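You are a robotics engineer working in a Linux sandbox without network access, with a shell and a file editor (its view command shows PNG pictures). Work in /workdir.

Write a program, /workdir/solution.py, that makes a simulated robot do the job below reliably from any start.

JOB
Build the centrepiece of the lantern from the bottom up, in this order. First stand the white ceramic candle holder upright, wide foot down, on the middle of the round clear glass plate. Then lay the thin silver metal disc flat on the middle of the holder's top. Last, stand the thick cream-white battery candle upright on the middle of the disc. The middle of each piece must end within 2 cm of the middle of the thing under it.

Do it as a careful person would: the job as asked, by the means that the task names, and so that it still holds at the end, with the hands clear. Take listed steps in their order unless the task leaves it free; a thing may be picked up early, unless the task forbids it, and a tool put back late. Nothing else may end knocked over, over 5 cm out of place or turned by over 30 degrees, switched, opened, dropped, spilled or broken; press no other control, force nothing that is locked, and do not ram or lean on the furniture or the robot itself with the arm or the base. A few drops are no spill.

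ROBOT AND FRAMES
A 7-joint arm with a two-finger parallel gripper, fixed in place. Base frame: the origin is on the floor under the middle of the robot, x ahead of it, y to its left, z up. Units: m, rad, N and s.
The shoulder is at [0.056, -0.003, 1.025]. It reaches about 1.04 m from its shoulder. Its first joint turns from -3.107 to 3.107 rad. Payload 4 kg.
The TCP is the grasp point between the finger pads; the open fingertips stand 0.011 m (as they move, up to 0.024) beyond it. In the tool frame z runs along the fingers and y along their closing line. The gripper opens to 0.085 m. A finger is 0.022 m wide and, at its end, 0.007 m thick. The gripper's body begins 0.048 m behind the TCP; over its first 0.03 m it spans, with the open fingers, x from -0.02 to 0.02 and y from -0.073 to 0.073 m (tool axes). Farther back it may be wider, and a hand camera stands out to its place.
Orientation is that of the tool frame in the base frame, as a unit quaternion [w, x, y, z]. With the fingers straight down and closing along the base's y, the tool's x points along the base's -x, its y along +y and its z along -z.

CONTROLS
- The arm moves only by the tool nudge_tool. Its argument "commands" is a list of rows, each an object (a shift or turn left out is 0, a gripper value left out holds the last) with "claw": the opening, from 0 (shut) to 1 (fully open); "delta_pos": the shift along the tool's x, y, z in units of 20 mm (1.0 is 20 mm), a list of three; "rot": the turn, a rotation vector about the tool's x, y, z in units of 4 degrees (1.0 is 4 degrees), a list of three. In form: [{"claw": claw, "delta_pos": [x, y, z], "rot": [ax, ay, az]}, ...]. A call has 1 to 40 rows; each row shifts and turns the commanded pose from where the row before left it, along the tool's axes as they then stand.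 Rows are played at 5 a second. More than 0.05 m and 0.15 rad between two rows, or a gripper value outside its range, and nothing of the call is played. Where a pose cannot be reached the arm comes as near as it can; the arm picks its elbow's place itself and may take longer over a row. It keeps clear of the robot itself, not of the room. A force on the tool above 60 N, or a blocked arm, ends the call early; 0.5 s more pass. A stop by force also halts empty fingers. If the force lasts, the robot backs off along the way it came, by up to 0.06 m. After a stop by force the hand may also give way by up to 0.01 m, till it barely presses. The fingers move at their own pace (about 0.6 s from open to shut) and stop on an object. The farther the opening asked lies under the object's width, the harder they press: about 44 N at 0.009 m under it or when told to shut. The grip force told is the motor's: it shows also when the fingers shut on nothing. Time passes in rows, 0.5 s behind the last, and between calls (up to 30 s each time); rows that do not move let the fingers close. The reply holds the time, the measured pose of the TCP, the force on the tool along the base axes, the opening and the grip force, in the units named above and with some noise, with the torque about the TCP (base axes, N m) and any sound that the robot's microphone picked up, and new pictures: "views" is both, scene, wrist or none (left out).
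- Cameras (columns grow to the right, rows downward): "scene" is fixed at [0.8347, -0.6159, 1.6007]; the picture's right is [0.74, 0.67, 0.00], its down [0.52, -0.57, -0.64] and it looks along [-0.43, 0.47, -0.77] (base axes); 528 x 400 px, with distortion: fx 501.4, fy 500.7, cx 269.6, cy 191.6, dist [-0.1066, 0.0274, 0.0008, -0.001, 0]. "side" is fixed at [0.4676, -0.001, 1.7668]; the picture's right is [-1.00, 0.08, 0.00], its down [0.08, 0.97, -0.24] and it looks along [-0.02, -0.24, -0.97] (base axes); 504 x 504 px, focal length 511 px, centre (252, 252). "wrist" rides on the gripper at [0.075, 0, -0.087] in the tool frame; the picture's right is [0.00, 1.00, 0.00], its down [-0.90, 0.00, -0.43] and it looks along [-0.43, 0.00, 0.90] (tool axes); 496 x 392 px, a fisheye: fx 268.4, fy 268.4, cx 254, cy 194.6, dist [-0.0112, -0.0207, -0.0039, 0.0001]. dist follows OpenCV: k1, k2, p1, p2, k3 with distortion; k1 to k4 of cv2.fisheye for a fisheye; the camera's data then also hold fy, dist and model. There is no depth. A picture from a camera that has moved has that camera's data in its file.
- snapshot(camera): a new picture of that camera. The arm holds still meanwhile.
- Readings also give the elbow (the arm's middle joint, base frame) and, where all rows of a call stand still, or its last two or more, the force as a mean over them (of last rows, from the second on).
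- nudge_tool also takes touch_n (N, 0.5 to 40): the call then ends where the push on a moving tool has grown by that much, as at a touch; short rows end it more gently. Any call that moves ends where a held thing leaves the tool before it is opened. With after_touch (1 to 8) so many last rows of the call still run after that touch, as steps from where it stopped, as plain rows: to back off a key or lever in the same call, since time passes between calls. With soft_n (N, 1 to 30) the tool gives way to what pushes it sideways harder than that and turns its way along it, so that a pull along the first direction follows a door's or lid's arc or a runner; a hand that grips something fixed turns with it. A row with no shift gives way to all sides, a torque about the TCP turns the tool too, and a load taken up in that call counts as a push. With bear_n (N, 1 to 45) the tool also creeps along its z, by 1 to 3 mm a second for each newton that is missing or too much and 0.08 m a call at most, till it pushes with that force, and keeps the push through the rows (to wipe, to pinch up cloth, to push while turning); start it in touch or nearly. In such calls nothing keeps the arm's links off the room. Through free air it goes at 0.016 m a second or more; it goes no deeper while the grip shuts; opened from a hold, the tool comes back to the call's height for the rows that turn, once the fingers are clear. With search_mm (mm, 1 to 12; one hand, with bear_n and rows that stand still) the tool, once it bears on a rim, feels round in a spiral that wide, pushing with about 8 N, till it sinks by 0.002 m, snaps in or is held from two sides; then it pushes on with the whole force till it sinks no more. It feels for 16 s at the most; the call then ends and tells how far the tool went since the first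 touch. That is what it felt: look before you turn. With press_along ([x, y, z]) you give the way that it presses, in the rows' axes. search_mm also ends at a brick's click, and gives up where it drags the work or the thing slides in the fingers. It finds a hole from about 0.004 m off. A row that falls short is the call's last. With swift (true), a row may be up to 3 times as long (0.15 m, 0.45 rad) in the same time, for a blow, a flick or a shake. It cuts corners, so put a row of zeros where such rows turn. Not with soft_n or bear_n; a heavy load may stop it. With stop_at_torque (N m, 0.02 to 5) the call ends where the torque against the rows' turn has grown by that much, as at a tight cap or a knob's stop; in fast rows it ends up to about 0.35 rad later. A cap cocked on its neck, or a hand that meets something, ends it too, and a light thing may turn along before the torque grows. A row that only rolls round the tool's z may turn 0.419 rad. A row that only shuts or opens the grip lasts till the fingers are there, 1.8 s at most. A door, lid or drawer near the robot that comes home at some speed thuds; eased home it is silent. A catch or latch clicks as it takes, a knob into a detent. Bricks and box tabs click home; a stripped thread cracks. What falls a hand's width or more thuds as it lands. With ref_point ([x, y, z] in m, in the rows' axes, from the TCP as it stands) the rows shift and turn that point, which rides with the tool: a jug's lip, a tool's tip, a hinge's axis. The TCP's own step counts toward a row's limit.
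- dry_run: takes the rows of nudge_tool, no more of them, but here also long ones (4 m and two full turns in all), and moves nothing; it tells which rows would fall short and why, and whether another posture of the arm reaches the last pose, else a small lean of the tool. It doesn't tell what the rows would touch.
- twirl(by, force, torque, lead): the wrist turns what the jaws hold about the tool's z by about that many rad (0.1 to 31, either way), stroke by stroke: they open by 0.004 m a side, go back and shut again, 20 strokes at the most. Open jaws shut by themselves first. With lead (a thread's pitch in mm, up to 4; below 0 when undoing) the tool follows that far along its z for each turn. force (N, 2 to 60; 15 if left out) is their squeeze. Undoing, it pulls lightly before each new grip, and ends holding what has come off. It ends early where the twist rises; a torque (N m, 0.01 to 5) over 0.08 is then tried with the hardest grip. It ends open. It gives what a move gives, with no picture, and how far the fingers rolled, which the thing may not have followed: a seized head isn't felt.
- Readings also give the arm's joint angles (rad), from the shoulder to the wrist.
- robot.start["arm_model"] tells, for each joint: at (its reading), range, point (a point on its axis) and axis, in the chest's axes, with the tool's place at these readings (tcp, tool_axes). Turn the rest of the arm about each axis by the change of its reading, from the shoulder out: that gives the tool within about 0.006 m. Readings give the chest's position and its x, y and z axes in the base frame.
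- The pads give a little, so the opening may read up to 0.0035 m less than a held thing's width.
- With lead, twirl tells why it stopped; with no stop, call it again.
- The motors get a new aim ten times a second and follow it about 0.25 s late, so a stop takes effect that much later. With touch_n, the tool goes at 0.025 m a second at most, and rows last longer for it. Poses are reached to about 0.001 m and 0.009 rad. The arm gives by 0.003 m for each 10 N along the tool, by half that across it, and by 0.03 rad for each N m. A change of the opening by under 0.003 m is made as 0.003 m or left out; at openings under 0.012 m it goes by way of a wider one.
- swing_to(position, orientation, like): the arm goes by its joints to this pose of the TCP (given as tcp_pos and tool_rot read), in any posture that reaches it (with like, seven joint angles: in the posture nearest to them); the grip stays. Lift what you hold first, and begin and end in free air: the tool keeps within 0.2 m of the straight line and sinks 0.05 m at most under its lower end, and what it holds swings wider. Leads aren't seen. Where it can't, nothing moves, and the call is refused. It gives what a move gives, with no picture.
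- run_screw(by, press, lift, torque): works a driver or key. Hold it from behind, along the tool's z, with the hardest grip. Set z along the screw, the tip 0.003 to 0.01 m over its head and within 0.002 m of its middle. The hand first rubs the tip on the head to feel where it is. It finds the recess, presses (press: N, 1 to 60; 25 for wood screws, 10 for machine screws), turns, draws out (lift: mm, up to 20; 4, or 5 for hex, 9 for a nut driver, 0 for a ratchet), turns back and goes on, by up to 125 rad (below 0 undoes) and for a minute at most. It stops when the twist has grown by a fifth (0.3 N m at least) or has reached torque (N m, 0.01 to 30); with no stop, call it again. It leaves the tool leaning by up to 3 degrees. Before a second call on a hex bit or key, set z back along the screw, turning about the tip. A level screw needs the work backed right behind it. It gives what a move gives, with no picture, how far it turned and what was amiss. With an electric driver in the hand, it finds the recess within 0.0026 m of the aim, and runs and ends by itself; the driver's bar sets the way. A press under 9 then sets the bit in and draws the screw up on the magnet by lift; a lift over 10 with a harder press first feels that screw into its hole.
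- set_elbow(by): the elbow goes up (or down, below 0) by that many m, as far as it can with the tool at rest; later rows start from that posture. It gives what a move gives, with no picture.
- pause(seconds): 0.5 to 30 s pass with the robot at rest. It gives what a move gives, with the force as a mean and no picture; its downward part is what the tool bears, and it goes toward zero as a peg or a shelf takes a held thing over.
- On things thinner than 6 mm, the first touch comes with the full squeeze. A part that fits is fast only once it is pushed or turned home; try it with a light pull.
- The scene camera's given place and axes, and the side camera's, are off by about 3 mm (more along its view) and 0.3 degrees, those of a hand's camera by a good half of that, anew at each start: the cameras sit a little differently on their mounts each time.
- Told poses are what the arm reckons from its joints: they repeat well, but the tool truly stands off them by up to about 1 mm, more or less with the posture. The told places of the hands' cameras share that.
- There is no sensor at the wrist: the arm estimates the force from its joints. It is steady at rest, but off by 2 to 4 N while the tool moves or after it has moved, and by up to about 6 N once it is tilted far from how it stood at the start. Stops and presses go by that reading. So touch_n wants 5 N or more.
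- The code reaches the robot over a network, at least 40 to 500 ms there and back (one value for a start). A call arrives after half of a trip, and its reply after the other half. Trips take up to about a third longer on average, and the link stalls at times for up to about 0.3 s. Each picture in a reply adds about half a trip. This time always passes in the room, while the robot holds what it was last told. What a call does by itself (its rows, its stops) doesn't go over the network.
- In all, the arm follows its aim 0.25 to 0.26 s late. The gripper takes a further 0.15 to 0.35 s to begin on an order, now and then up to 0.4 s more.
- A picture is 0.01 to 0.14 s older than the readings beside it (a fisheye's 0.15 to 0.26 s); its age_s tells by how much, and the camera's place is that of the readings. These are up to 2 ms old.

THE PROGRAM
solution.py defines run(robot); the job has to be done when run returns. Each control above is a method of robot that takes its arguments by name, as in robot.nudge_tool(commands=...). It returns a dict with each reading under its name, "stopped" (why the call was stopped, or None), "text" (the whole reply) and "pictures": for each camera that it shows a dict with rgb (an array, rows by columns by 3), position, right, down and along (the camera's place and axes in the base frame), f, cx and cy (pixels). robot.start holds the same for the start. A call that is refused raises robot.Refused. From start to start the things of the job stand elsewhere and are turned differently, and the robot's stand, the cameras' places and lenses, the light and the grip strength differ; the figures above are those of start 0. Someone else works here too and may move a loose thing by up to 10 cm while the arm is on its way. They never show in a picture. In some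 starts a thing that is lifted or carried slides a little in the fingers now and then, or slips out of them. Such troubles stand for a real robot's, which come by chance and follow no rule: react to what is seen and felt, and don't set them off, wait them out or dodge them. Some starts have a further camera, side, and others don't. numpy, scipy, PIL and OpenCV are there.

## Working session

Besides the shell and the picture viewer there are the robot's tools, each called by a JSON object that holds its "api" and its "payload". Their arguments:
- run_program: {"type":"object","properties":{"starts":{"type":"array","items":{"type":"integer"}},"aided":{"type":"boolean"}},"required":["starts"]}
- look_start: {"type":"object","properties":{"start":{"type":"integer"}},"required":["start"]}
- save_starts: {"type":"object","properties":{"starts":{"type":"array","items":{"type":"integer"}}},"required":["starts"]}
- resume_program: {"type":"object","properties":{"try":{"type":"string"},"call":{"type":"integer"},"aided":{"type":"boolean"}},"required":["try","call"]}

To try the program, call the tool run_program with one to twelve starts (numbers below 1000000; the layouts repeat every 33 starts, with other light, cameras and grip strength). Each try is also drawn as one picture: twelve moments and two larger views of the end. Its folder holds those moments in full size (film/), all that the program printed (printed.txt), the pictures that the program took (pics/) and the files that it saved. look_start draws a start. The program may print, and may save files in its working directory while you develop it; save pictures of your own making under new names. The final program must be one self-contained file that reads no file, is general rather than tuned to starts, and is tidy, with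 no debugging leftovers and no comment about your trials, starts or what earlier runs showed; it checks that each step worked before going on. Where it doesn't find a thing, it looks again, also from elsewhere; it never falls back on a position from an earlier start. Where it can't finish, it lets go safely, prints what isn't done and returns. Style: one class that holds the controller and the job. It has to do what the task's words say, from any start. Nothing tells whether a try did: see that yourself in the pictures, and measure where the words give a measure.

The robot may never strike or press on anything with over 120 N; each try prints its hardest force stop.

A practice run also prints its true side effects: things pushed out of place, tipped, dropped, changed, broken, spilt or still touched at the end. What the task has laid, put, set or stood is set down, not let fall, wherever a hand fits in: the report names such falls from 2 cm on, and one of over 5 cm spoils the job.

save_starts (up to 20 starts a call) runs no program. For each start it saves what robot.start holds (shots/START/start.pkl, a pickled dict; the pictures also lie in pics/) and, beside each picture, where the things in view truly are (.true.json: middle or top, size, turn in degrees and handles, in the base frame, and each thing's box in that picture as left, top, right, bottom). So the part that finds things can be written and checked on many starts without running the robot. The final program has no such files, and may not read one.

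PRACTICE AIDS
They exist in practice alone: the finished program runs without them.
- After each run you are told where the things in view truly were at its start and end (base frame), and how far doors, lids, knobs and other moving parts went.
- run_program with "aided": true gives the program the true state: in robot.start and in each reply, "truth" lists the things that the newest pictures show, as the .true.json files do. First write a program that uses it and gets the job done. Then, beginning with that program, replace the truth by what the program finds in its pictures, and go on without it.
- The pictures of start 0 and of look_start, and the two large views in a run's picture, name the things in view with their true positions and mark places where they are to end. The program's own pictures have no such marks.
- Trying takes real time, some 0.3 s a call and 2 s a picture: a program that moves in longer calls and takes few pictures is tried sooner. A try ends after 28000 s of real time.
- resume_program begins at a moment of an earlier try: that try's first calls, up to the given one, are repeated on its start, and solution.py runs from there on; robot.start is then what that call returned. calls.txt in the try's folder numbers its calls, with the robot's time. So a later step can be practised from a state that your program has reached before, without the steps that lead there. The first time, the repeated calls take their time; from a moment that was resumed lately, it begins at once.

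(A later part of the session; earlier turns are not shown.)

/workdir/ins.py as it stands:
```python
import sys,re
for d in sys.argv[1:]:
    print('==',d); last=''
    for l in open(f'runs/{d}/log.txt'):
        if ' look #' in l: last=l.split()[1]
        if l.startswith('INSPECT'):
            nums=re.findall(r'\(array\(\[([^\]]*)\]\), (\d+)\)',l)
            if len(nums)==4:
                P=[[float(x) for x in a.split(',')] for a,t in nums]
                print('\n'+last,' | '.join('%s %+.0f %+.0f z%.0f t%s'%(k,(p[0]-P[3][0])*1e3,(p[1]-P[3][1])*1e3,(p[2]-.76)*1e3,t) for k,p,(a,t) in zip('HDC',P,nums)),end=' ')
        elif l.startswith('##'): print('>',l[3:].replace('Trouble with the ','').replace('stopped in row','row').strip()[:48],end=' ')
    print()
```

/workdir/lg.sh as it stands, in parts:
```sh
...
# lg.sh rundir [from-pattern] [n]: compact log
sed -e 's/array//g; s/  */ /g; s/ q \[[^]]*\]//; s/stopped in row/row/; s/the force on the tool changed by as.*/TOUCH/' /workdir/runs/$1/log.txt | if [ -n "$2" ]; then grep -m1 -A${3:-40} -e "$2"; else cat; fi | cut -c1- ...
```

{"api": "run_program", "payload": {"starts": [212,213,214,215,216,217,218,219,220,221,222,223], "aided": true}}

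```text
start 212: the program ran to its end; ended at 160 s after 73 calls; force stops 0; side effects: none; picture: runs/033_start212/film.png
truly, at the start (base frame, m): candle holder middle [0.501, -0.442, 0.818], turned -1.0 degrees; round glass plate top [0.601, -0.08, 0.764], turned 0.0 degrees; metal disc middle [0.332, -0.363, 0.762], turned 7.0 degrees; battery candle middle [0.7, -0.31, 0.811], turned 0.0 degrees; metal disc top [0.332, -0.363, 0.763], turned 7.0 degrees; wooden slat middle [0.45, -0.031, 0.773], turned 101.0 degrees; adhesive tube cap middle [0.337, -0.003, 0.779], turned -9.0 degrees; round glass plate middle [0.601, -0.08, 0.762], turned 0.0 degrees; craft adhesive tube middle [0.346, 0.059, 0.771], turned -9.0 degrees; wooden slat middle [0.635, 0.065, 0.773], turned -5.0 degrees; wooden slat middle [0.621, 0.087, 0.773], turned -5.0 degrees; wooden slat middle [0.741, -0.155, 0.773], turned 96.0 degrees
truly, at the end (base frame, m): candle holder middle [0.604, -0.078, 0.822], turned 21.0 degrees; round glass plate top [0.601, -0.08, 0.764], turned 0.0 degrees; metal disc middle [0.603, -0.074, 0.882], turned 28.0 degrees; battery candle middle [0.602, -0.072, 0.935], turned -2.0 degrees; metal disc top [0.603, -0.074, 0.883], turned 28.0 degrees; battery candle button middle [0.563, -0.071, 0.901], slid to -0.0 (shut 0.0, open 0.003); round glass plate middle [0.601, -0.08, 0.762], turned 0.0 degrees; wooden slat middle [0.45, -0.031, 0.773], turned 101.0 degrees; wooden slat middle [0.635, 0.065, 0.773], turned -5.0 degrees; wooden slat middle [0.621, 0.087, 0.773], turned -5.0 degrees; wooden slat middle [0.741, -0.155, 0.773], turned 96.0 degrees; adhesive tube cap middle [0.337, -0.003, 0.779], turned -9.0 degrees;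 craft adhesive tube middle [0.346, 0.059, 0.771], turned -9.0 degrees; loaded glue stick middle [0.933, -0.18, 0.918], slid to 0.0 (shut 0.0, open 0.134); hot glue gun middle [0.921, -0.219, 0.792], turned 74.0 degrees
truly, parts that move: loaded glue stick slides from 0 (shut) to 134 (open) mm: 0 at the start, 0 to 0 on the way, 0 at the end; battery candle button slides from 0 (shut) to 3 (open) mm: -0 at the start, -0 to -0 on the way, -0 at the end; glue gun trigger turns from 0 (shut) to 20 (open) degrees: -0 at the start, -0 to -0 on the way, -0 at the end; glue gun stand turns from 0 (shut) to 120 (open) degrees: -0 at the start, -0 to -0 on the way, -0 at the end
Trouble with the holder: the holder is not where it was
Trouble with the disc: stopped in row 16: the held thing left the tool; the commanded pose
left [] t 160

start 213: the program ran to its end; ended at 198 s after 101 calls; force stops 0; side effects: none; picture: runs/033_start213/film.png
truly, at the start (base frame, m): candle holder middle [0.372, -0.58, 0.818], turned -61.0 degrees; round glass plate top [0.51, -0.482, 0.764], turned -45.0 degrees; metal disc middle [0.066, -0.684, 0.762], turned -96.0 degrees; battery candle middle [0.417, -0.714, 0.811], turned -45.0 degrees; metal disc top [0.066, -0.684, 0.763], turned -96.0 degrees; adhesive tube cap middle [0.378, -0.24, 0.779], turned -54.0 degrees; wooden slat middle [0.438, -0.34, 0.773], turned 56.0 degrees; craft adhesive tube middle [0.428, -0.203, 0.771], turned -54.0 degrees
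truly, at the end (base frame, m): candle holder middle [0.515, -0.476, 0.822], turned -47.0 degrees; round glass plate top [0.51, -0.482, 0.764], turned -45.0 degrees; metal disc middle [0.517, -0.473, 0.882], turned -96.0 degrees; battery candle middle [0.517, -0.472, 0.935], turned -74.0 degrees; metal disc top [0.517, -0.473, 0.883], turned -96.0 degrees; round glass plate middle [0.51, -0.482, 0.762], turned -45.0 degrees; wooden slat middle [0.438, -0.34, 0.773], turned 56.0 degrees; wooden slat middle [0.636, -0.403, 0.773], turned -50.0 degrees; wooden slat middle [0.642, -0.378, 0.773], turned -50.0 degrees; wooden slat middle [0.556, -0.633, 0.773], turned 51.0 degrees; adhesive tube cap middle [0.378, -0.24, 0.779], turned -54.0 degrees; craft adhesive tube middle [0.428, -0.203, 0.771], turned -54.0 degrees; loaded glue stick middle [0.674, -0.787, 0.918], slid to 0.0 (shut 0.0, open 0.134); hot glue gun middle [0.638, -0.806, 0.792], turned 29.0 degrees; small wooden block middle [0.283, -0.714, 0.765], turned 35.0 degrees
truly, parts that move: loaded glue stick slides from 0 (shut) to 134 (open) mm: 0 at the start, 0 to 0 on the way, 0 at the end; battery candle button slides from 0 (shut) to 3 (open) mm: -0 at the start, -0 to -0 on the way, -0 at the end; glue gun trigger turns from 0 (shut) to 20 (open) degrees: -0 at the start, -0 to -0 on the way, -0 at the end; glue gun stand turns from 0 (shut) to 120 (open) degrees: -0 at the start, -0 to -0 on the way, -0 at the end
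Trouble with the candle: stopped in row 4: the held thing left the tool; the commanded pos
raise
left [] t 198

start 214: the program ran to its end; ended at 114 s after 61 calls; force stops 0; side effects: none; picture: runs/033_start214/film.png
truly, at the start (base frame, m): candle holder middle [0.313, -0.585, 0.818], turned 152.0 degrees; round glass plate top [0.51, -0.482, 0.764], turned -45.0 degrees; metal disc middle [0.149, -0.6, 0.762], turned 47.0 degrees; battery candle middle [0.417, -0.714, 0.811], turned -45.0 degrees; metal disc top [0.149, -0.6, 0.763], turned 47.0 degrees
truly, at the end (base frame, m): candle holder middle [0.512, -0.487, 0.822], turned 161.0 degrees; round glass plate top [0.51, -0.482, 0.764], turned -45.0 degrees; metal disc middle [0.511, -0.486, 0.882], turned 45.0 degrees; battery candle middle [0.514, -0.489, 0.935], turned -30.0 degrees; metal disc top [0.511, -0.486, 0.883], turned 45.0 degrees; round glass plate middle [0.51, -0.482, 0.762], turned -45.0 degrees; wooden slat middle [0.438, -0.34, 0.773], turned 56.0 degrees; wooden slat middle [0.636, -0.403, 0.773], turned -50.0 degrees; wooden slat middle [0.642, -0.378, 0.773], turned -50.0 degrees; wooden slat middle [0.556, -0.633, 0.773], turned 51.0 degrees; adhesive tube cap middle [0.378, -0.24, 0.779], turned -54.0 degrees; craft adhesive tube middle [0.428, -0.203, 0.771], turned -54.0 degrees; loaded glue stick middle [0.674, -0.787, 0.918], slid to 0.0 (shut 0.0, open 0.134); hot glue gun middle [0.638, -0.806, 0.792], turned 29.0 degrees; small wooden block middle [0.283, -0.714, 0.765], turned 35.0 degrees
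truly, parts that move: loaded glue stick slides from 0 (shut) to 134 (open) mm: 0 at the start, 0 to 0 on the way, 0 at the end; battery candle button slides from 0 (shut) to 3 (open) mm: -0 at the start, -0 to -0 on the way, -0 at the end; glue gun trigger turns from 0 (shut) to 20 (open) degrees: -0 at the start, -0 to -0 on the way, -0 at the end; glue gun stand turns from 0 (shut) to 120 (open) degrees: -0 at the start, -0 to -0 on the way, -0 at the end
left [] t 114

start 215: the program ran to its end; ended at 283 s after 138 calls; force stops 0; side effects: metal disc was dropped, not set down; picture: runs/033_start215/film.png
truly, at the start (base frame, m): candle holder middle [0.168, -0.663, 0.818], turned -171.0 degrees; round glass plate top [0.475, -0.517, 0.764], turned -45.0 degrees; metal disc middle [0.141, -0.504, 0.762], turned -69.0 degrees; battery candle middle [0.327, -0.689, 0.811], turned -156.0 degrees; metal disc top [0.141, -0.504, 0.763], turned -69.0 degrees
truly, at the end (base frame, m): candle holder middle [0.473, -0.517, 0.822], turned -155.0 degrees; round glass plate top [0.475, -0.517, 0.764], turned -45.0 degrees; metal disc middle [0.477, -0.516, 0.882], turned -61.0 degrees; battery candle middle [0.48, -0.517, 0.935], turned -150.0 degrees; metal disc top [0.477, -0.516, 0.883], turned -61.0 degrees; battery candle button middle [0.514, -0.497, 0.901], slid to -0.0 (shut 0.0, open 0.003); round glass plate middle [0.475, -0.517, 0.762], turned -45.0 degrees; wooden slat middle [0.403, -0.375, 0.773], turned 56.0 degrees; wooden slat middle [0.601, -0.439, 0.773], turned -50.0 degrees; wooden slat middle [0.607, -0.413, 0.773], turned -50.0 degrees; wooden slat middle [0.521, -0.669, 0.773], turned 51.0 degrees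; adhesive tube cap middle [0.342, -0.275, 0.779], turned -54.0 degrees; craft adhesive tube middle [0.393, -0.238, 0.771], turned -54.0 degrees; loaded glue stick middle [0.638, -0.822, 0.918], slid to 0.0 (shut 0.0, open 0.134); hot glue gun middle [0.603, -0.842, 0.792], turned 29.0 degrees
truly, parts that move: loaded glue stick slides from 0 (shut) to 134 (open) mm: 0 at the start, 0 to 0 on the way, 0 at the end; glue gun trigger turns from 0 (shut) to 20 (open) degrees: -0 at the start, -0 to -0 on the way, -0 at the end; glue gun stand turns from 0 (shut) to 120 (open) degrees: -0 at the start, -0 to -0 on the way, -0 at the end; battery candle button slides from 0 (shut) to 3 (open) mm: -0 at the start, -0 to -0 on the way, -0 at the end
Trouble with the disc: stopped in row 11: the held thing left the tool; the commanded pose
drag
Trouble with the disc: stopped in row 12: the held thing left the tool; the commanded pose
drag
left [] t 282

start 216: the program ran to its end; ended at 116 s after 61 calls; force stops 0; side effects: none; picture: runs/033_start216/film.png
truly, at the start (base frame, m): candle holder middle [0.298, -0.61, 0.818], turned -50.0 degrees; round glass plate top [0.439, -0.482, 0.764], turned -45.0 degrees; metal disc middle [0.078, -0.636, 0.762], turned 79.0 degrees; battery candle middle [0.347, -0.714, 0.811], turned -45.0 degrees; metal disc top [0.078, -0.636, 0.763], turned 79.0 degrees; small wooden block middle [0.212, -0.714, 0.765], turned 35.0 degrees; wooden slat middle [0.367, -0.34, 0.773], turned 56.0 degrees; adhesive tube cap middle [0.307, -0.24, 0.779], turned -54.0 degrees; small wooden block middle [0.135, -0.785, 0.765], turned -57.0 degrees; small wooden block middle [0.186, -0.787, 0.765], turned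 -37.0 degrees; round glass plate middle [0.439, -0.482, 0.762], turned -45.0 degrees; wooden finial middle [0.269, -0.778, 0.785], turned -45.0 degrees; craft adhesive tube middle [0.357, -0.203, 0.771], turned -54.0 degrees
truly, at the end (base frame, m): candle holder middle [0.444, -0.479, 0.822], turned -43.0 degrees; round glass plate top [0.439, -0.482, 0.764], turned -45.0 degrees; metal disc middle [0.448, -0.474, 0.882], turned 81.0 degrees; battery candle middle [0.451, -0.47, 0.935], turned -38.0 degrees; metal disc top [0.448, -0.474, 0.883], turned 81.0 degrees; battery candle button middle [0.42, -0.446, 0.901], slid to -0.0 (shut 0.0, open 0.003); round glass plate middle [0.439, -0.482, 0.762], turned -45.0 degrees; wooden slat middle [0.367, -0.34, 0.773], turned 56.0 degrees; wooden slat middle [0.565, -0.403, 0.773], turned -50.0 degrees; wooden slat middle [0.572, -0.378, 0.773], turned -50.0 degrees; wooden slat middle [0.486, -0.633, 0.773], turned 51.0 degrees; adhesive tube cap middle [0.307, -0.24, 0.779], turned -54.0 degrees; craft adhesive tube middle [0.357, -0.203, 0.771], turned -54.0 degrees; loaded glue stick middle [0.603, -0.787, 0.918], slid to 0.0 (shut 0.0, open 0.134); hot glue gun middle [0.568, -0.806, 0.792], turned 29.0 degrees
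truly, parts that move: loaded glue stick slides from 0 (shut) to 134 (open) mm: 0 at the start, 0 to 0 on the way, 0 at the end; battery candle button slides from 0 (shut) to 3 (open) mm: -0 at the start, -0 to -0 on the way, -0 at the end; glue gun trigger turns from 0 (shut) to 20 (open) degrees: -0 at the start, -0 to -0 on the way, -0 at the end; glue gun stand turns from 0 (shut) to 120 (open) degrees: -0 at the start, -0 to -0 on the way, -0 at the end
left [] t 116

start 217: the program ran to its end; ended at 162 s after 76 calls; force stops 0; side effects: none; picture: runs/033_start217/film.png
truly, at the start (base frame, m): candle holder middle [0.075, -0.676, 0.818], turned 80.0 degrees; round glass plate top [0.475, -0.446, 0.764], turned -45.0 degrees; metal disc middle [0.191, -0.469, 0.762], turned -45.0 degrees; battery candle middle [0.287, -0.583, 0.811], turned 173.0 degrees; metal disc top [0.191, -0.469, 0.763], turned -45.0 degrees
truly, at the end (base frame, m): candle holder middle [0.479, -0.446, 0.822], turned 106.0 degrees; round glass plate top [0.475, -0.446, 0.764], turned -45.0 degrees; metal disc middle [0.48, -0.446, 0.882], turned -45.0 degrees; battery candle middle [0.481, -0.447, 0.935], turned -164.0 degrees; metal disc top [0.48, -0.446, 0.883], turned -45.0 degrees; round glass plate middle [0.475, -0.446, 0.762], turned -45.0 degrees; wooden slat middle [0.403, -0.304, 0.773], turned 56.0 degrees; wooden slat middle [0.601, -0.368, 0.773], turned -50.0 degrees; wooden slat middle [0.607, -0.342, 0.773], turned -50.0 degrees; wooden slat middle [0.521, -0.598, 0.773], turned 51.0 degrees; adhesive tube cap middle [0.342, -0.205, 0.779], turned -54.0 degrees; craft adhesive tube middle [0.393, -0.168, 0.771], turned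 -54.0 degrees; loaded glue stick middle [0.638, -0.751, 0.918], slid to 0.0 (shut 0.0, open 0.134); small wooden block middle [0.248, -0.679, 0.765], turned 35.0 degrees; hot glue gun middle [0.603, -0.771, 0.792], turned 29.0 degrees
truly, parts that move: loaded glue stick slides from 0 (shut) to 134 (open) mm: 0 at the start, 0 to 0 on the way, 0 at the end; glue gun trigger turns from 0 (shut) to 20 (open) degrees: -0 at the start, -0 to -0 on the way, -0 at the end
Trouble with the holder: the holder is not where it was
left [] t 162

start 218: the program ran to its end; ended at 113 s after 61 calls; force stops 0; side effects: none; picture: runs/033_start218/film.png
truly, at the start (base frame, m): candle holder middle [0.454, -0.322, 0.818], turned 16.0 degrees; round glass plate top [0.601, -0.08, 0.764], turned 0.0 degrees; metal disc middle [0.47, -0.502, 0.762], turned -153.0 degrees; battery candle middle [0.7, -0.31, 0.811], turned 0.0 degrees; metal disc top [0.47, -0.502, 0.763], turned -153.0 degrees; small wooden block middle [0.605, -0.405, 0.765], turned 80.0 degrees; adhesive tube cap middle [0.337, -0.003, 0.779], turned -9.0 degrees; wooden slat middle [0.45, -0.031, 0.773], turned 101.0 degrees; small wooden block middle [0.6, -0.51, 0.765], turned -12.0 degrees
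truly, at the end (base frame, m): candle holder middle [0.603, -0.081, 0.822], turned 47.0 degrees; round glass plate top [0.601, -0.08, 0.764], turned 0.0 degrees; metal disc middle [0.601, -0.079, 0.882], turned -152.0 degrees; battery candle middle [0.602, -0.077, 0.935], turned -12.0 degrees; metal disc top [0.601, -0.079, 0.883], turned -152.0 degrees; round glass plate middle [0.601, -0.08, 0.762], turned 0.0 degrees; wooden slat middle [0.45, -0.031, 0.773], turned 101.0 degrees; wooden slat middle [0.635, 0.065, 0.773], turned -5.0 degrees; wooden slat middle [0.621, 0.087, 0.773], turned -5.0 degrees; wooden slat middle [0.741, -0.155, 0.773], turned 96.0 degrees; adhesive tube cap middle [0.337, -0.003, 0.779], turned -9.0 degrees; craft adhesive tube middle [0.346, 0.059, 0.771], turned -9.0 degrees; loaded glue stick middle [0.933, -0.18, 0.918], slid to 0.0 (shut 0.0, open 0.134); hot glue gun middle [0.921, -0.219, 0.792], turned 74.0 degrees
truly, parts that move: loaded glue stick slides from 0 (shut) to 134 (open) mm: 0 at the start, 0 to 0 on the way, 0 at the end; battery candle button slides from 0 (shut) to 3 (open) mm: -0 at the start, -0 to -0 on the way, -0 at the end; glue gun stand turns from 0 (shut) to 120 (open) degrees: -0 at the start, -0 to -0 on the way, -0 at the end; glue gun trigger turns from 0 (shut) to 20 (open) degrees: -0 at the start, -0 to -0 on the way, -0 at the end
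left [] t 112

start 219: the program ran to its end; ended at 137 s after 80 calls; force stops 0; side effects: none; picture: runs/033_start219/film.png
truly, at the start (base frame, m): candle holder middle [0.659, -0.299, 0.818], turned 124.0 degrees; round glass plate top [0.701, -0.08, 0.764], turned 0.0 degrees; metal disc middle [0.431, -0.561, 0.762], turned -176.0 degrees; battery candle middle [0.8, -0.31, 0.811], turned 0.0 degrees; metal disc top [0.431, -0.561, 0.763], turned -176.0 degrees; adhesive tube cap middle [0.437, -0.003, 0.779], turned -9.0 degrees; wooden slat middle [0.55, -0.031, 0.773], turned 101.0 degrees
truly, at the end (base frame, m): candle holder middle [0.706, -0.078, 0.822], turned 142.0 degrees; round glass plate top [0.701, -0.08, 0.764], turned 0.0 degrees; metal disc middle [0.706, -0.078, 0.882], turned -177.0 degrees; battery candle middle [0.71, -0.08, 0.935], turned 14.0 degrees; metal disc top [0.706, -0.078, 0.883], turned -177.0 degrees; round glass plate middle [0.701, -0.08, 0.762], turned 0.0 degrees; wooden slat middle [0.55, -0.031, 0.773], turned 101.0 degrees; wooden slat middle [0.735, 0.065, 0.773], turned -5.0 degrees; wooden slat middle [0.721, 0.087, 0.773], turned -5.0 degrees; wooden slat middle [0.841, -0.155, 0.773], turned 96.0 degrees; adhesive tube cap middle [0.437, -0.003, 0.779], turned -9.0 degrees; craft adhesive tube middle [0.446, 0.059, 0.771], turned -9.0 degrees; loaded glue stick middle [1.033, -0.18, 0.918], slid to 0.0 (shut 0.0, open 0.134); hot glue gun middle [1.021, -0.219, 0.792], turned 74.0 degrees; small wooden block middle [0.705, -0.405, 0.765], turned 80.0 degrees
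truly, parts that move: loaded glue stick slides from 0 (shut) to 134 (open) mm: 0 at the start, 0 to 0 on the way, 0 at the end; glue gun trigger turns from 0 (shut) to 20 (open) degrees: -0 at the start, -0 to -0 on the way, -0 at the end; battery candle button slides from 0 (shut) to 3 (open) mm: -0 at the start, -0 to -0 on the way, -0 at the end; glue gun stand turns from 0 (shut) to 120 (open) degrees: -0 at the start, -0 to -0 on the way, -0 at the end
Trouble with the candle: the candle does not sit well in the fingers
left [] t 137

start 220: the program ran to its end; ended at 278 s after 163 calls; force stops 0; side effects: none; picture: runs/033_start220/film.png
truly, at the start (base frame, m): candle holder middle [0.01, -0.68, 0.818], turned -106.0 degrees; round glass plate top [0.475, -0.517, 0.764], turned -45.0 degrees; metal disc middle [0.144, -0.505, 0.762], turned 77.0 degrees; battery candle middle [0.287, -0.659, 0.811], turned 153.0 degrees; metal disc top [0.144, -0.505, 0.763], turned 77.0 degrees; adhesive tube cap middle [0.342, -0.275, 0.779], turned -54.0 degrees; wooden slat middle [0.403, -0.375, 0.773], turned 56.0 degrees; craft adhesive tube middle [0.393, -0.238, 0.771], turned -54.0 degrees; round glass plate middle [0.475, -0.517, 0.762], turned -45.0 degrees; wooden slat middle [0.601, -0.438, 0.773], turned -50.0 degrees; wooden slat middle [0.607, -0.413, 0.773], turned -50.0 degrees
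truly, at the end (base frame, m): candle holder middle [0.478, -0.519, 0.822], turned -73.0 degrees; round glass plate top [0.475, -0.517, 0.764], turned -45.0 degrees; metal disc middle [0.477, -0.521, 0.882], turned 88.0 degrees; battery candle middle [0.48, -0.521, 0.935], turned 173.0 degrees; metal disc top [0.477, -0.521, 0.883], turned 88.0 degrees; round glass plate middle [0.475, -0.517, 0.762], turned -45.0 degrees; wooden slat middle [0.397, -0.37, 0.773], turned 52.0 degrees; wooden slat middle [0.601, -0.438, 0.773], turned -50.0 degrees; wooden slat middle [0.607, -0.413, 0.773], turned -50.0 degrees; wooden slat middle [0.521, -0.669, 0.773], turned 51.0 degrees; adhesive tube cap middle [0.342, -0.275, 0.779], turned -54.0 degrees; craft adhesive tube middle [0.393, -0.238, 0.771], turned -54.0 degrees; loaded glue stick middle [0.638, -0.822, 0.918], slid to 0.0 (shut 0.0, open 0.134); hot glue gun middle [0.603, -0.842, 0.792], turned 29.0 degrees; small wooden block middle [0.248, -0.749, 0.765], turned 35.0 degrees
truly, parts that move: loaded glue stick slides from 0 (shut) to 134 (open) mm: 0 at the start, 0 to 0 on the way, 0 at the end; glue gun trigger turns from 0 (shut) to 20 (open) degrees: -0 at the start, -0 to -0 on the way, -0 at the end; battery candle button slides from 0 (shut) to 3 (open) mm: -0 at the start, -0 to -0 on the way, -0 at the end
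Trouble with the disc: stopped in row 7: the held thing left the tool; the commanded pose 
Trouble with the disc: stopped in row 12: the held thing left the tool; the commanded pose
drag
turn over
Trouble with the disc: stopped in row 12: the held thing left the tool; the commanded pose
left [] t 278

start 221: the program ran to its end; ended at 151 s after 77 calls; force stops 0; side effects: none; picture: runs/033_start221/film.png
truly, at the start (base frame, m): candle holder middle [0.168, -0.477, 0.818], turned 87.0 degrees; round glass plate top [0.51, -0.482, 0.764], turned -45.0 degrees; metal disc middle [0.131, -0.653, 0.762], turned 95.0 degrees; battery candle middle [0.417, -0.714, 0.811], turned -45.0 degrees; metal disc top [0.131, -0.653, 0.763], turned 95.0 degrees; adhesive tube cap middle [0.378, -0.24, 0.779], turned -54.0 degrees; wooden slat middle [0.438, -0.34, 0.773], turned 56.0 degrees; craft adhesive tube middle [0.428, -0.203, 0.771], turned -54.0 degrees; round glass plate middle [0.51, -0.482, 0.762], turned -45.0 degrees; small wooden block middle [0.283, -0.714, 0.765], turned 35.0 degrees
truly, at the end (base frame, m): candle holder middle [0.512, -0.48, 0.822], turned 107.0 degrees; round glass plate top [0.51, -0.482, 0.764], turned -45.0 degrees; metal disc middle [0.516, -0.477, 0.882], turned 97.0 degrees; battery candle middle [0.516, -0.476, 0.935], turned -27.0 degrees; metal disc top [0.516, -0.477, 0.883], turned 97.0 degrees; round glass plate middle [0.51, -0.482, 0.762], turned -45.0 degrees; wooden slat middle [0.438, -0.34, 0.773], turned 56.0 degrees; wooden slat middle [0.636, -0.403, 0.773], turned -50.0 degrees; wooden slat middle [0.642, -0.378, 0.773], turned -50.0 degrees; wooden slat middle [0.556, -0.633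, 0.773], turned 51.0 degrees; adhesive tube cap middle [0.378, -0.24, 0.779], turned -54.0 degrees; craft adhesive tube middle [0.428, -0.203, 0.771], turned -54.0 degrees; loaded glue stick middle [0.673, -0.787, 0.918], slid to 0.0 (shut 0.0, open 0.134); hot glue gun middle [0.638, -0.806, 0.792], turned 29.0 degrees; small wooden block middle [0.283, -0.714, 0.765], turned 35.0 degrees
truly, parts that move: loaded glue stick slides from 0 (shut) to 134 (open) mm: 0 at the start, 0 to 0 on the way, 0 at the end; battery candle button slides from 0 (shut) to 3 (open) mm: -0 at the start, -0 to -0 on the way, -0 at the end; glue gun trigger turns from 0 (shut) to 20 (open) degrees: -0 at the start, -0 to -0 on the way, -0 at the end; glue gun stand turns from 0 (shut) to 120 (open) degrees: -0 at the start, -0 to -0 on the way, -0 at the end
Trouble with the holder: the holder is not where it was
left [] t 150

start 222: the program ran to its end; ended at 110 s after 62 calls; force stops 0; side effects: none; picture: runs/033_start222/film.png
truly, at the start (base frame, m): candle holder middle [0.058, -0.721, 0.818], turned 169.0 degrees; round glass plate top [0.475, -0.517, 0.764], turned -45.0 degrees; metal disc middle [0.166, -0.51, 0.762], turned 117.0 degrees; battery candle middle [0.335, -0.691, 0.811], turned 15.0 degrees; metal disc top [0.166, -0.51, 0.763], turned 117.0 degrees; adhesive tube cap middle [0.342, -0.275, 0.779], turned -54.0 degrees; wooden slat middle [0.403, -0.375, 0.773], turned 56.0 degrees; craft adhesive tube middle [0.393, -0.238, 0.771], turned -54.0 degrees; small wooden block middle [0.248, -0.749, 0.765], turned 35.0 degrees
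truly, at the end (base frame, m): candle holder middle [0.476, -0.52, 0.822], turned -163.0 degrees; round glass plate top [0.475, -0.517, 0.764], turned -45.0 degrees; metal disc middle [0.476, -0.516, 0.882], turned 116.0 degrees; battery candle middle [0.476, -0.517, 0.935], turned 30.0 degrees; metal disc top [0.476, -0.516, 0.883], turned 116.0 degrees; round glass plate middle [0.475, -0.517, 0.762], turned -45.0 degrees; wooden slat middle [0.403, -0.375, 0.773], turned 56.0 degrees; wooden slat middle [0.601, -0.438, 0.773], turned -50.0 degrees; wooden slat middle [0.607, -0.413, 0.773], turned -50.0 degrees; wooden slat middle [0.521, -0.669, 0.773], turned 51.0 degrees; adhesive tube cap middle [0.342, -0.275, 0.779], turned -54.0 degrees; craft adhesive tube middle [0.393, -0.238, 0.771], turned -54.0 degrees; loaded glue stick middle [0.638, -0.822, 0.918], slid to 0.0 (shut 0.0, open 0.134); hot glue gun middle [0.603, -0.842, 0.792], turned 29.0 degrees; small wooden block middle [0.248, -0.749, 0.765], turned 35.0 degrees
truly, parts that move: loaded glue stick slides from 0 (shut) to 134 (open) mm: 0 at the start, 0 to 0 on the way, 0 at the end; battery candle button slides from 0 (shut) to 3 (open) mm: -0 at the start, -0 to -0 on the way, -0 at the end; glue gun trigger turns from 0 (shut) to 20 (open) degrees: -0 at the start, -0 to -0 on the way, -0 at the end
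left [] t 110

start 223: the program ran to its end; ended at 160 s after 74 calls; force stops 0; side effects: none; picture: runs/033_start223/film.png
truly, at the start (base frame, m): candle holder middle [0.458, -0.38, 0.818], turned 49.0 degrees; round glass plate top [0.651, 0.02, 0.764], turned 0.0 degrees; metal disc middle [0.403, -0.509, 0.762], turned -82.0 degrees; battery candle middle [0.75, -0.21, 0.811], turned 0.0 degrees; metal disc top [0.403, -0.509, 0.763], turned -82.0 degrees
truly, at the end (base frame, m): candle holder middle [0.651, 0.019, 0.822], turned 85.0 degrees; round glass plate top [0.651, 0.02, 0.764], turned 0.0 degrees; metal disc middle [0.653, 0.018, 0.882], turned -87.0 degrees; battery candle middle [0.655, 0.021, 0.935], turned 8.0 degrees; metal disc top [0.653, 0.018, 0.883], turned -87.0 degrees; round glass plate middle [0.651, 0.02, 0.762], turned 0.0 degrees; wooden slat middle [0.5, 0.069, 0.773], turned 101.0 degrees; wooden slat middle [0.685, 0.165, 0.773], turned -5.0 degrees; wooden slat middle [0.671, 0.187, 0.773], turned -5.0 degrees; wooden slat middle [0.791, -0.055, 0.773], turned 96.0 degrees; adhesive tube cap middle [0.387, 0.097, 0.779], turned -9.0 degrees; craft adhesive tube middle [0.396, 0.159, 0.771], turned -9.0 degrees; loaded glue stick middle [0.983, -0.08, 0.918], slid to 0.0 (shut 0.0, open 0.134); hot glue gun middle [0.971, -0.119, 0.792], turned 74.0 degrees; small wooden block middle [0.655, -0.305, 0.765], turned 80.0 degrees; wooden finial middle [0.74, -0.31, 0.785], turned 0.0 degrees
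truly, parts that move: loaded glue stick slides from 0 (shut) to 134 (open) mm: 0 at the start, 0 to 0 on the way, 0 at the end; battery candle button slides from 0 (shut) to 3 (open) mm: -0 at the start, -0 to -0 on the way, -0 at the end; glue gun trigger turns from 0 (shut) to 20 (open) degrees: -0 at the start, -0 to -0 on the way, -0 at the end; glue gun stand turns from 0 (shut) to 120 (open) degrees: -0 at the start, -0 to -0 on the way, -0 at the end
Trouble with the disc: the disc is not where it was
left [] t 160
```

```bash
cd /workdir; python ins.py 033_start215 033_start220 033_start213; grep -v "locate\|look #" runs/033_start215/log.txt | sed -e 's/array//g; s/  */ /g; s/ q \[[^]]*\]//; s/stopped in row/row/; s/the force on the tool changed by as.*/TOUCH/' | awk '/INSPECT/{n++} n>=2' | cut -c1-200 | head -120; cat runs/033_start215/printed.txt | head; ls runs/033_start215
```

```text
== 033_start215

#0 H -307 -146 z58 t0 | D -334 +13 z2 t0 | C -148 -172 z51 t0 
#6 H -2 +0 z62 t0 | D -334 +13 z2 t0 | C -148 -172 z51 t0 > disc: row 11: the held thing left the tool; the  
#12 H -2 +0 z62 t0 | D -153 -75 z2 t0 | C -148 -172 z51 t0 > drag 
#17 H -2 +0 z62 t0 | D -291 -75 z2 t0 | C -58 -172 z51 t0 > disc: row 12: the held thing left the tool; the  
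#24 H -2 +0 z62 t0 | D -108 -59 z4 t4 | C -58 -172 z51 t0 > drag 
#29 H -2 +0 z62 t0 | D -203 -85 z2 t0 | C -58 -172 z51 t0 
#35 H -2 +0 z62 t0 | D +2 +1 z122 t0 | C -58 -172 z51 t0 
#41 H -2 +0 z62 t0 | D +2 +1 z122 t0 | C +5 +0 z175 t0 > left [] t 282 
== 033_start220

#0 H -465 -163 z58 t0 | D -331 +12 z2 t0 | C -188 -142 z51 t0 
#6 H +3 -2 z62 t0 | D -331 +12 z2 t0 | C -188 -142 z51 t0 > disc: row 7: the held thing left the tool; the c 
#12 H +3 -2 z62 t0 | D -326 +16 z2 t0 | C -188 -142 z51 t0 > disc: row 12: the held thing left the tool; the  
#18 H +3 -2 z62 t0 | D -88 -42 z6 t180 | C -188 -142 z51 t0 > drag 
#26 H +3 -2 z62 t0 | D -220 -43 z2 t180 | C -188 -142 z51 t0 > turn over 
#32 H +3 -2 z62 t0 | D -264 +28 z2 t0 | C -188 -142 z51 t0 > disc: row 12: the held thing left the tool; the  
#38 H +3 -2 z62 t0 | D -138 -47 z2 t0 | C -188 -142 z51 t0 
#45 H +3 -2 z62 t0 | D +2 -4 z122 t0 | C -188 -142 z51 t0 
#51 H +3 -2 z62 t0 | D +2 -4 z122 t0 | C +5 -4 z175 t0 > left [] t 278 
== 033_start213

#0 H -138 -98 z58 t0 | D -444 -202 z2 t0 | C -93 -232 z51 t0 
#6 H +5 +6 z62 t0 | D -444 -202 z2 t0 | C -93 -232 z51 t0 
#12 H +5 +6 z62 t0 | D +7 +9 z122 t0 | C -93 -232 z51 t0 > candle: row 4: the held thing left the tool; the 
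#18 H +5 +6 z62 t0 | D +7 +9 z122 t0 | C -151 -114 z36 t90 > raise 
#24 H +5 +6 z62 t0 | D +7 +9 z122 t0 | C -147 -107 z51 t0 
#30 H +5 +6 z62 t0 | D +7 +9 z122 t0 | C +7 +10 z175 t0 > left [] t 198 
INSPECT ('disc', None) {'holder': 1, 'disc': 0, 'candle': 0} [(([ 0.473, -0.517, 0.822]), 0), (([ 0.141, -0.504, 0.762]), 0), (([ 0.327, -0.689, 0.811]), 0), (([ 0.475, -0.517, 0.762]), 0)]
 play 7 [] [ 0.3165 -0.6588 1.019 -1.2015 1.1351 0.0028] F [0.9, 0.0, -1.7] w 0.0851 0.1 t 66.3 
 play 8 [] [ 0.1391 -0.4706 1.0193 -1.4008 1.1314 0.0012] F [0.2, -0.8, -1.6] w 0.0851 0.1 t 70.1 
 grips disc [(0.6, -1.9), (0.6, -2.1), (0.7, -2.4)]
 plan carry the disc 9.33 [([[0.144,-0.504,0.809,-3.326,1.571,0.],[0.144,-0.504,0.904,-3.326,1.571,0.],[0.293,-0.596,0.904,-3.292,1.571,0.],[0.475,-0.515,0.904,-3.292,1.571,0.]])]
 play 18 [] [ 0.1713 -0.5095 1.0105 -3.3298 1.5688 0.0002] F [0.9, 1.0, -1.4] w 0.0851 0.1 t 75.6 
 play 8 [] [ 0.1708 -0.509 0.825 -3.3258 1.5666 -0.0016] F [1.7, 0.7, -1.1] w 0.0851 0.0 t 78.1 
 confirm disc (0.94, ([-1.6, -4. ]), ([ 1. , -3.5])) (([ 0.141, -0.504, 0.762]), 0)
 play 9 ['touch_n'] [ 0.17 -0.5119 0.7811 -3.3278 1.5788 -0.0007] F [1.4, 0.1, -1.3] w 0.0851 0.0 t 81.4 
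 confirm disc (0.9, ([0. , 0.8]), ([ 1. , -2.7])) (([ 0.141, -0.504, 0.762]), 0)
 play 13 ['touch_n'] [ 0.1704 -0.5132 0.7714 -3.3278 1.5688 0.0002] F [0.1, -0.1, -0.1] w 0.0851 0.2 t 84.9 row 10: TOUCH
 touch above 0.4 [ 0.1695 -0.5126 0.771 -3.326 1.5708 0. ]
 play 7 [] [ 0.1416 -0.5075 0.771 -3.3198 1.5708 -0. ] F [1.1, -1.3, 2.2] w 0.0851 0.8 t 87.1 
 confirm disc (0.86, ([-1.6, -0.8]), ([ 1.4, -2.3])) (([ 0.139, -0.506, 0.762]), 0)
 play 1 [] [ 0.1413 -0.5072 0.7726 -3.3198 1.5748 -0.0004] F [0.4, -0.6, 4.7] w 0.0829 20.2 t 89.2 
 play 14 [] [ 0.3594 -0.5666 0.8994 -3.2937 1.5611 0.0047] F [0.2, 0.2, -1.6] w 0.0781 0.1 t 92.5 row 11: the held thing left the tool; the commanded pose is ['heard: thud']
## Trouble with the disc: row 11: the held thing left the tool; the commanded pose is now the measured one
 play 1 [] [ 0.3593 -0.5666 0.8994 -3.2957 1.563 0.0026] F [0.1, 0.1, -1.6] w 0.0848 0.0 t 94.0 
 play 6 [] [ 0.3589 -0.5667 1.0089 -3.2957 1.563 0.0026] F [-0.4, 0.3, -2.7] w 0.0848 0.1 t 96.1 
 play 23 [] [ 0.458 -0.4912 1.0704 -0.8901 1.1343 -0.0018] F [-0.4, 0.6, -1.2] w 0.0848 0.2 t 101.5 
INSPECT ('disc', None) {'holder': 1, 'disc': 1, 'candle': 0} [(([ 0.473, -0.517, 0.822]), 0), (([ 0.322, -0.592, 0.762]), 0), (([ 0.327, -0.689, 0.811]), 0), (([ 0.475, -0.517, 0.762]), 0)]
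 play 7 [] [ 0.316 -0.6607 1.0189 -1.2003 1.1341 0.0082] F [-0.1, 1.8, -1.4] w 0.0851 0.0 t 104.7 
 play 8 [] [ 0.1365 -0.4754 1.0205 -1.4057 1.1307 -0.0079] F [-1.0, -0.5, -1.1] w 0.0848 0.1 t 108.1 
 play 6 [] [ 0.3107 -0.5645 1.0181 -1.1622 1.1395 0.0009] F [-1.6, 1.4, -2.5] w 0.0848 0.0 t 110.9 
 grips disc [(3.2, 0.5), (5.9, -1.2), (102.6, 0.3)]
## drag
 plan drag the disc 0.91 [([0.183,-0.59,0.763]),([0.302,-0.578,1.01,-1.152,0.96,0.]),([0.302,-0.578,0.788,-1.152,0.96,0.]),([0.162,-0.578,0.788,-1.152,0.96,0.])]
 play 2 [] [ 0.3017 -0.5789 1.011 -1.1432 0.9578 0.0007] F [1.0, 1.2, -1.1] w 0.0848 0.1 t 114.2 
 play 5 [] [ 0.3011 -0.5783 0.8477 -1.1509 0.9583 0.0002] F [0.4, -0.5, 0.8] w 0.0848 0.1 t 116.1 
 confirm disc (0.93, ([0., 0.]), ([1. , 1.5])) (([ 0.322, -0.592, 0.762]), 0)
 play 1 [] [ 0.301 -0.5781 0.8482 -1.1509 0.9583 0.0002] F [0.5, -0.3, 0.6] w 0.0199 0.1 t 118.4 
 play 3 [] [ 0.3019 -0.5786 0.8178 -1.1509 0.9583 0.0002] F [-0.5, 0.4, 0.1] w 0.0199 0.1 t 119.9 
 play 18 ['touch_n'] [ 0.302 -0.5793 0.7906 -1.1536 0.9582 0.001 ] F [-0.9, 2.1, 0.3] w 0.0199 0.3 t 123.6 row 14: TOUCH
 touch above 2.5 [ 0.3016 -0.5784 0.7881 -1.1517 0.9599 0. ]
 play 18 ['bear_n', 'press_along'] [ 0.1641 -0.5799 0.7905 -1.1537 0.9468 -0.0014] F [4.5, 2.3, 8.6] w 0.0204 0.6 t 128.1 
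 play 3 [] [ 0.1595 -0.5771 0.8113 -1.1512 0.974 -0.0024] F [0.0, 1.7, -3.0] w 0.0199 0.0 t 129.6 
 play 12 [] [ 0.1396 -0.5315 1.0112 -1.153 0.9786 -0.0024] F [0.1, 1.1, -2.0] w 0.0199 0.0 t 133.0 
 play 1 [] [ 0.1396 -0.5314 1.0107 -1.153 0.9786 -0.0024] F [0.1, 1.3, -1.9] w 0.0848 0.2 t 134.9 
 play 10 [] [ 0.4567 -0.4917 1.068 -0.8921 1.1362 -0.0023] F [-0.2, -0.1, -1.6] w 0.0848 0.0 t 137.8 
INSPECT ('disc', None) {'holder': 1, 'disc': 2, 'candle': 0} [(([ 0.473, -0.517, 0.822]), 0), (([ 0.184, -0.592, 0.762]), 0), (([ 0.417, -0.689, 0.811]), 0), (([ 0.475, -0.517, 0.762]), 0)]
 play 7 [] [ 0.3168 -0.6597 1.0197 -1.1966 1.1345 0.0046] F [-0.1, -0.5, -1.3] w 0.0848 0.1 t 141.2 
 play 3 [] [ 0.394 -0.6396 1.0164 -1.0901 0.9939 -0.0012] F [-0.8, 1.0, -1.0] w 0.0848 0.0 t 143.9 
 play 7 [] [ 0.1763 -0.5593 1.0195 -1.3626 1.1319 0.0029] F [0.5, 0.3, -0.9] w 0.0848 0.0 t 147.0 
 grips disc [(0.0, -0.5), (0.0, -0.3), (0.1, -0.7)]
 plan carry the disc 3.45 [([[0.188,-0.592,0.809,-1.882,1.571,0.],[0.302,-0.615,0.809,-1.882,1.571,0.],[0.302,-0.615,0.904,-1.882,1.571,0.],[0.475,-0.515,0.904,-1.882,1.571,0.]])]
 play 7 [] [ 0.1962 -0.5656 1.0109 -1.8862 1.5736 -0.0004] F [-0.7, 0.6, -0.7] w 0.0848 0.1 t 150.3 
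 play 8 [] [ 0.1959 -0.5656 0.825 -1.889 1.5703 -0.0028] F [-0.1, 0.4, 0.2] w 0.0848 0.0 t 152.8 
 confirm disc (0.92, ([-0.8, 0. ]), ([2.7, 0. ])) (([ 0.184, -0.592, 0.762]), 0)
 play 9 ['touch_n'] [ 0.1948 -0.5649 0.7809 -1.879 1.5704 -0.0028] F [0.4, -0.2, 0.6] w 0.0848 0.1 t 156.1 
 confirm disc (0.92, ([-0.8, -0.8]), ([ 1.9, -0.8])) (([ 0.184, -0.592, 0.762]), 0)
 play 13 ['touch_n'] [ 0.1949 -0.566 0.7721 -1.879 1.5696 0.0016] F [-0.6, 0.6, 1.5] w 0.0848 0.1 t 159.4 row 9: TOUCH
 touch above 1.1 [ 0.1953 -0.5653 0.771 -1.8821 1.5708 0. ]
 play 7 [] [ 0.1868 -0.5921 0.772 -1.879 1.5684 0.0032] F [0.3, 3.4, 2.4] w 0.0851 0.9 t 161.7 
 confirm disc (0.9, ([ 0.8, -1.6]), ([2.5, 0.4])) (([ 0.185, -0.594, 0.762]), 0)
 play 1 [] [ 0.1873 -0.593 0.7735 -1.879 1.5673 0.0048] F [1.1, 2.0, 3.7] w 0.0829 20.9 t 163.8 
 play 13 [] [ 0.4071 -0.553 0.8995 -1.8874 1.5727 -0.006 ] F [1.0, 0.6, -1.4] w 0.0756 0.1 t 166.8 row 12: the held thing left the tool; the commanded pose is ['heard: thud']
## Trouble with the disc: row 12: the held thing left the tool; the commanded pose is now the measured one
 play 1 [] [ 0.4074 -0.553 0.8994 -1.889 1.5711 -0.0072] F [1.3, 0.1, 0.1] w 0.0851 0.2 t 167.9 
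 play 6 [] [ 0.4071 -0.5526 1.0104 -1.889 1.5699 -0.0056] F [-0.2, -0.2, -0.7] w 0.0851 0.1 t 170.1 
 play 10 [] [ 0.4564 -0.4922 1.069 -0.8927 1.1346 0.0033] F [-0.9, 1.9, -1.0] w 0.0851 0.0 t 173.0 
INSPECT ('disc', None) {'holder': 1, 'disc': 3, 'candle': 0} [(([ 0.473, -0.517, 0.822]), 0), (([ 0.367, -0.576, 0.764]), 4), (([ 0.417, -0.689, 0.811]), 0), (([ 0.475, -0.517, 0.762]), 0)]
 play 5 [] [ 0.397 -0.639 1.0164 -1.0823 0.996 0.0001] F [-0.3, 1.0, -1.2] w 0.0851 0.0 t 175.8 
 play 7 [] [ 0.181 -0.5611 1.0193 -1.3556 1.129 0.0011] F [0.3, 1.5, -1.3] w 0.0851 0.1 t 178.8 
 play 6 [] [ 0.3574 -0.5476 1.0191 -1.0773 1.1396 -0.0029] F [0.5, -0.3, -0.9] w 0.0851 0.0 t 181.7 
 grips disc [(5.7, -1.4), (5.8, 0.9), (5.8, -1.6)]
## drag
 plan drag the disc 0.95 [([0.272,-0.601,0.763]),([0.347,-0.575,1.01,-0.693,1.222,0.]),([0.347,-0.575,0.788,-0.693,1.222,0.]),([0.251,-0.6,0.788,-0.693,1.222,0.])]
 play 4 [] [ 0.3467 -0.5742 1.0104 -0.6931 1.2208 -0.0041] F [0.2, 0.8, -0.9] w 0.0851 0.1 t 185.2 
 play 5 [] [ 0.3474 -0.5742 0.8485 -0.6938 1.2211 0.0025] F [0.3, 1.4, -0.4] w 0.0851 0.1 t 187.1 
 confirm disc (0.92, ([0. , 2.4]), ([1.8, 3. ])) (([ 0.367, -0.576, 0.764]), 4)
 play 1 [] [ 0.3477 -0.574 0.848 -0.6938 1.2211 0.0025] F [0.5, 1.2, -1.0] w 0.0204 0.0 t 189.6 
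 play 2 [] [ 0.347 -0.5742 0.8187 -0.6938 1.2211 0.0025] F [0.1, 0.4, 0.5] w 0.0204 0.1 t 190.9 
 play 18 ['touch_n'] [ 0.3475 -0.5752 0.7934 -0.6957 1.2212 0.0028] F [-0.4, 0.7, 1.8] w 0.0204 0.1 t 194.0 row 11: TOUCH
 play 12 ['touch_n'] [ 0.3476 -0.5747 0.7933 -0.6955 1.2238 0.004 ] F [-0.7, 0.4, 1.3] w 0.0204 0.4 t 196.1 row 6: TOUCH
 touch above 4.9 [ 0.3473 -0.5745 0.7884 -0.693 1.2217 0. ]
 play 13 ['bear_n', 'press_along'] [ 0.2533 -0.6022 0.791 -0.6849 1.2126 -0.0047] F [4.4, 1.3, 8.9] w 0.0204 0.2 t 199.6 
 play 3 [] [ 0.2488 -0.5991 0.8111 -0.692 1.2324 -0.002 ] F [-0.7, 0.0, -2.9] w 0.0204 0.0 t 201.1 
 play 9 [] [ 0.2417 -0.5936 1.0104 -0.6924 1.2336 -0.0045] F [-0.2, 0.8, -1.0] w 0.0204 0.1 t 203.8 
 play 1 [] [ 0.2417 -0.5937 1.0107 -0.6924 1.2336 -0.0045] F [-0.1, 0.9, -0.5] w 0.0851 0.0 t 205.8 
 play 8 [] [ 0.4566 -0.4923 1.0703 -0.8949 1.1334 -0.0026] F [-1.0, 0.6, -2.0] w 0.0851 0.1 t 208.3 
INSPECT ('disc', None) {'holder': 1, 'disc': 4, 'candle': 0} [(([ 0.473, -0.517, 0.822]), 0), (([ 0.272, -0.602, 0.762]), 0), (([ 0.417, -0.689, 0.811]), 0), (([ 0.475, -0.517, 0.762]), 0)]
 play 5 [] [ 0.3968 -0.6363 1.0148 -1.0836 0.9961 0.0051] F [-0.7, 2.2, -1.1] w 0.0851 0.0 t 211.1 
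 play 5 [] [ 0.2629 -0.572 1.0199 -1.2323 1.1277 0.0024] F [-0.3, 0.3, -0.9] w 0.0851 0.1 t 214.6 
 grips disc [(0.3, 0.0), (0.4, -0.2), (0.5, -0.3)]
 plan carry the disc 2.93 [([[0.275,-0.601,0.809,-1.227,1.571,0.],[0.303,-0.615,0.809,-1.227,1.571,0.],[0.303,-0.615,0.904,-1.227,1.571,0.],[0.477,-0.515,0.904,-1.227,1.571,0.]])]
 play 5 [] [ 0.2642 -0.5753 1.0102 -1.2282 1.5741 -0.0023] F [1.7, 0.4, -1.7] w 0.0851 0.0 t 218.1 
 play 8 [] [ 0.2662 -0.5739 0.8254 -1.2282 1.5741 -0.0023] F [-1.1, -0.5, 0.0] w 0.0851 0.1 t 220.6 
 confirm disc (0.96, ([-1.6, 0. ]), ([1.6, 0.7])) (([ 0.272, -0.602, 0.762]), 0)
 play 9 ['touch_n'] [ 0.2642 -0.5745 0.7814 -1.2282 1.5752 -0.0007] F [0.5, 0.5, 0.6] w 0.0851 0.0 t 223.9 
 confirm disc (0.94, ([0., 0.]), ([1.6, 0.7])) (([ 0.272, -0.602, 0.762]), 0)
 play 13 ['touch_n'] [ 0.2638 -0.5749 0.7721 -1.2198 1.5687 0.0039] F [-0.1, 0.9, 0.8] w 0.0851 0.7 t 227.3 row 9: TOUCH
 touch above 1.1 [ 0.2642 -0.5749 0.771 -1.2271 1.5708 0. ]
 play 7 [] [ 0.2734 -0.6016 0.7722 -1.2282 1.5659 0.0035] F [-0.5, 2.8, 1.7] w 0.0851 1.0 t 229.6 
 confirm disc (0.87, ([0. , 0.8]), ([0.6, 1.5])) (([ 0.273, -0.602, 0.762]), 0)
 play 1 [] [ 0.2739 -0.6025 0.7736 -1.2282 1.5647 0.0018] F [0.1, 1.0, 3.8] w 0.0829 19.2 t 232.4 
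 play 11 [] [ 0.477 -0.5157 0.9001 -1.2298 1.5741 -0.0023] F [-0.9, 0.7, -2.7] w 0.0829 18.3 t 235.5 
 play 13 ['touch_n'] [ 0.4774 -0.5148 0.894 -1.2298 1.5747 0.0021] F [-1.0, 0.5, -0.3] w 0.0829 18.3 t 237.7 row 7: TOUCH
 play 12 ['touch_n'] [ 0.477 -0.516 0.8936 -1.2198 1.5647 0.0018] F [-0.2, 0.7, -0.9] w 0.0829 18.6 t 240.1 row 7: TOUCH
 touch above 3.6 [ 0.4768 -0.5156 0.89 -1.2271 1.5708 0. ]
 play 1 [] [ 0.477 -0.516 0.8935 -1.2198 1.569 -0.0061] F [0.3, 0.3, -1.9] w 0.0851 0.0 t 241.7 
 play 6 [] [ 0.4761 -0.5148 1.01 -1.2198 1.5685 -0.0033] F [0.6, -0.6, -2.0] w 0.0851 0.0 t 243.8 
 play 5 [] [ 0.457 -0.4921 1.0693 -0.8963 1.1344 -0.0005] F [0.8, 1.5, -0.7] w 0.0851 0.0 t 245.9 
INSPECT ('candle', None) {'holder': 1, 'disc': 5, 'candle': 0} [(([ 0.473, -0.517, 0.822]), 0), (([ 0.477, -0.516, 0.882]), 0), (([ 0.417, -0.689, 0.811]), 0), (([ 0.475, -0.517, 0.762]), 0)]
 play 5 [] [ 0.3971 -0.639 1.0163 -1.0837 0.9989 0.0012] F [0.5, 1.8, -1.6] w 0.0851 0.1 t 248.7 
 grips candle [(0.1, 0.0)]
 grips candle [(0.3, 0.2), (0.3, 0.0), (0.3, 0.3)]
 plan carry the candle 0.4 [([0.423,-0.687,0.815,-0.91,0.96,0.]),([[0.423,-0.687,0.985,-0.91,0.96,0.],[0.48,-0.515,0.985,-0.886,0.96,0.]])]
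 play 2 [] [ 0.4031 -0.659 1.0102 -0.9103 0.9556 0.0002] F [-0.9, 0.6, -0.6] w 0.0851 0.0 t 251.5 
 play 5 [] [ 0.4022 -0.6606 0.9099 -0.9103 0.9556 0.0002] F [0.6, 1.6, -0.2] w 0.0851 0.0 t 253.4 
 confirm candle (0.73, ([-2.4, 0. ]), ([3.8, 1.6])) (([ 0.417, -0.689, 0.811]), 0)
 play 10 ['touch_n'] [ 0.3986 -0.6607 0.8645 -0.9105 0.963 -0.0034] F [-0.8, 1.1, -1.2] w 0.0851 0.1 t 257.7 
 confirm candle (0.75, ([-2.4, -1.6]), ([ 1.4, -0. ])) (([ 0.417, -0.689, 0.811]), 0)
 play 13 ['touch_n'] [ 0.4212 -0.6872 0.8138 -0.9098 0.9564 0.002 ] F [-0.5, 1.2, 0.8] w 0.0851 0.0 t 261.8 
 confirm candle (0.63, ([-2.4, -1.6]), ([ 1.4, -0. ])) (([ 0.417, -0.689, 0.811]), 0)
 play 1 [] [ 0.4208 -0.6875 0.8143 -0.9098 0.9564 0.002 ] F [-0.4, 1.3, 1.9] w 0.0717 28.3 t 264.6 
 play 4 [] [ 0.4205 -0.6881 0.8434 -0.9103 0.9556 0.0002] F [-0.4, 0.3, -4.3] w 0.0717 28.3 t 266.3 
 in hand [-1.032 -0.9816 -0.729 ] (([ 0.42 , -0.687, 0.84 ]), 0)
 play 9 [] [ 0.4806 -0.5165 0.9851 -0.8866 0.9657 0.0042] F [-0.7, -0.2, -2.2] w 0.0717 27.6 t 269.9 
 play 23 ['touch_n'] [ 0.4808 -0.5168 0.9368 -0.8857 0.9621 0.001 ] F [-0.8, 0.6, 1.0] w 0.0717 28.1 t 274.9 row 20: TOUCH
 touch above -0.2 [ 0.4802 -0.5163 0.937 -0.8862 0.9599 0. ]
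Trouble with the disc: stopped in row 11: the held thing left the tool; the commanded pose
drag
Trouble with the disc: stopped in row 12: the held thing left the tool; the commanded pose
drag
left [] t 282
calls.txt
film
film.png
log.txt
pics
printed.txt
shots.pkl
solution.py
```

```bash
cd /workdir; awk '$2>88 && $2<97 || $2>163 && $2<171 || $2>235 && $2<246' runs/033_start215/calls.txt; cat > solution.py <<'E'
def run(robot):
    robot.pause(seconds=1)
    for c in ('scene', 'side'):
        try: robot.snapshot(camera=c)
        except robot.Refused: pass
E
```

```text
37 89.2 s nudge_tool
38 92.5 s nudge_tool
39 94.0 s nudge_tool
40 96.1 s nudge_tool
75 163.8 s nudge_tool
76 166.8 s nudge_tool
77 167.9 s nudge_tool
78 170.1 s nudge_tool
113 235.5 s nudge_tool
114 237.7 s nudge_tool
115 240.1 s nudge_tool
116 241.7 s nudge_tool
117 243.8 s nudge_tool
118 245.9 s nudge_tool
```

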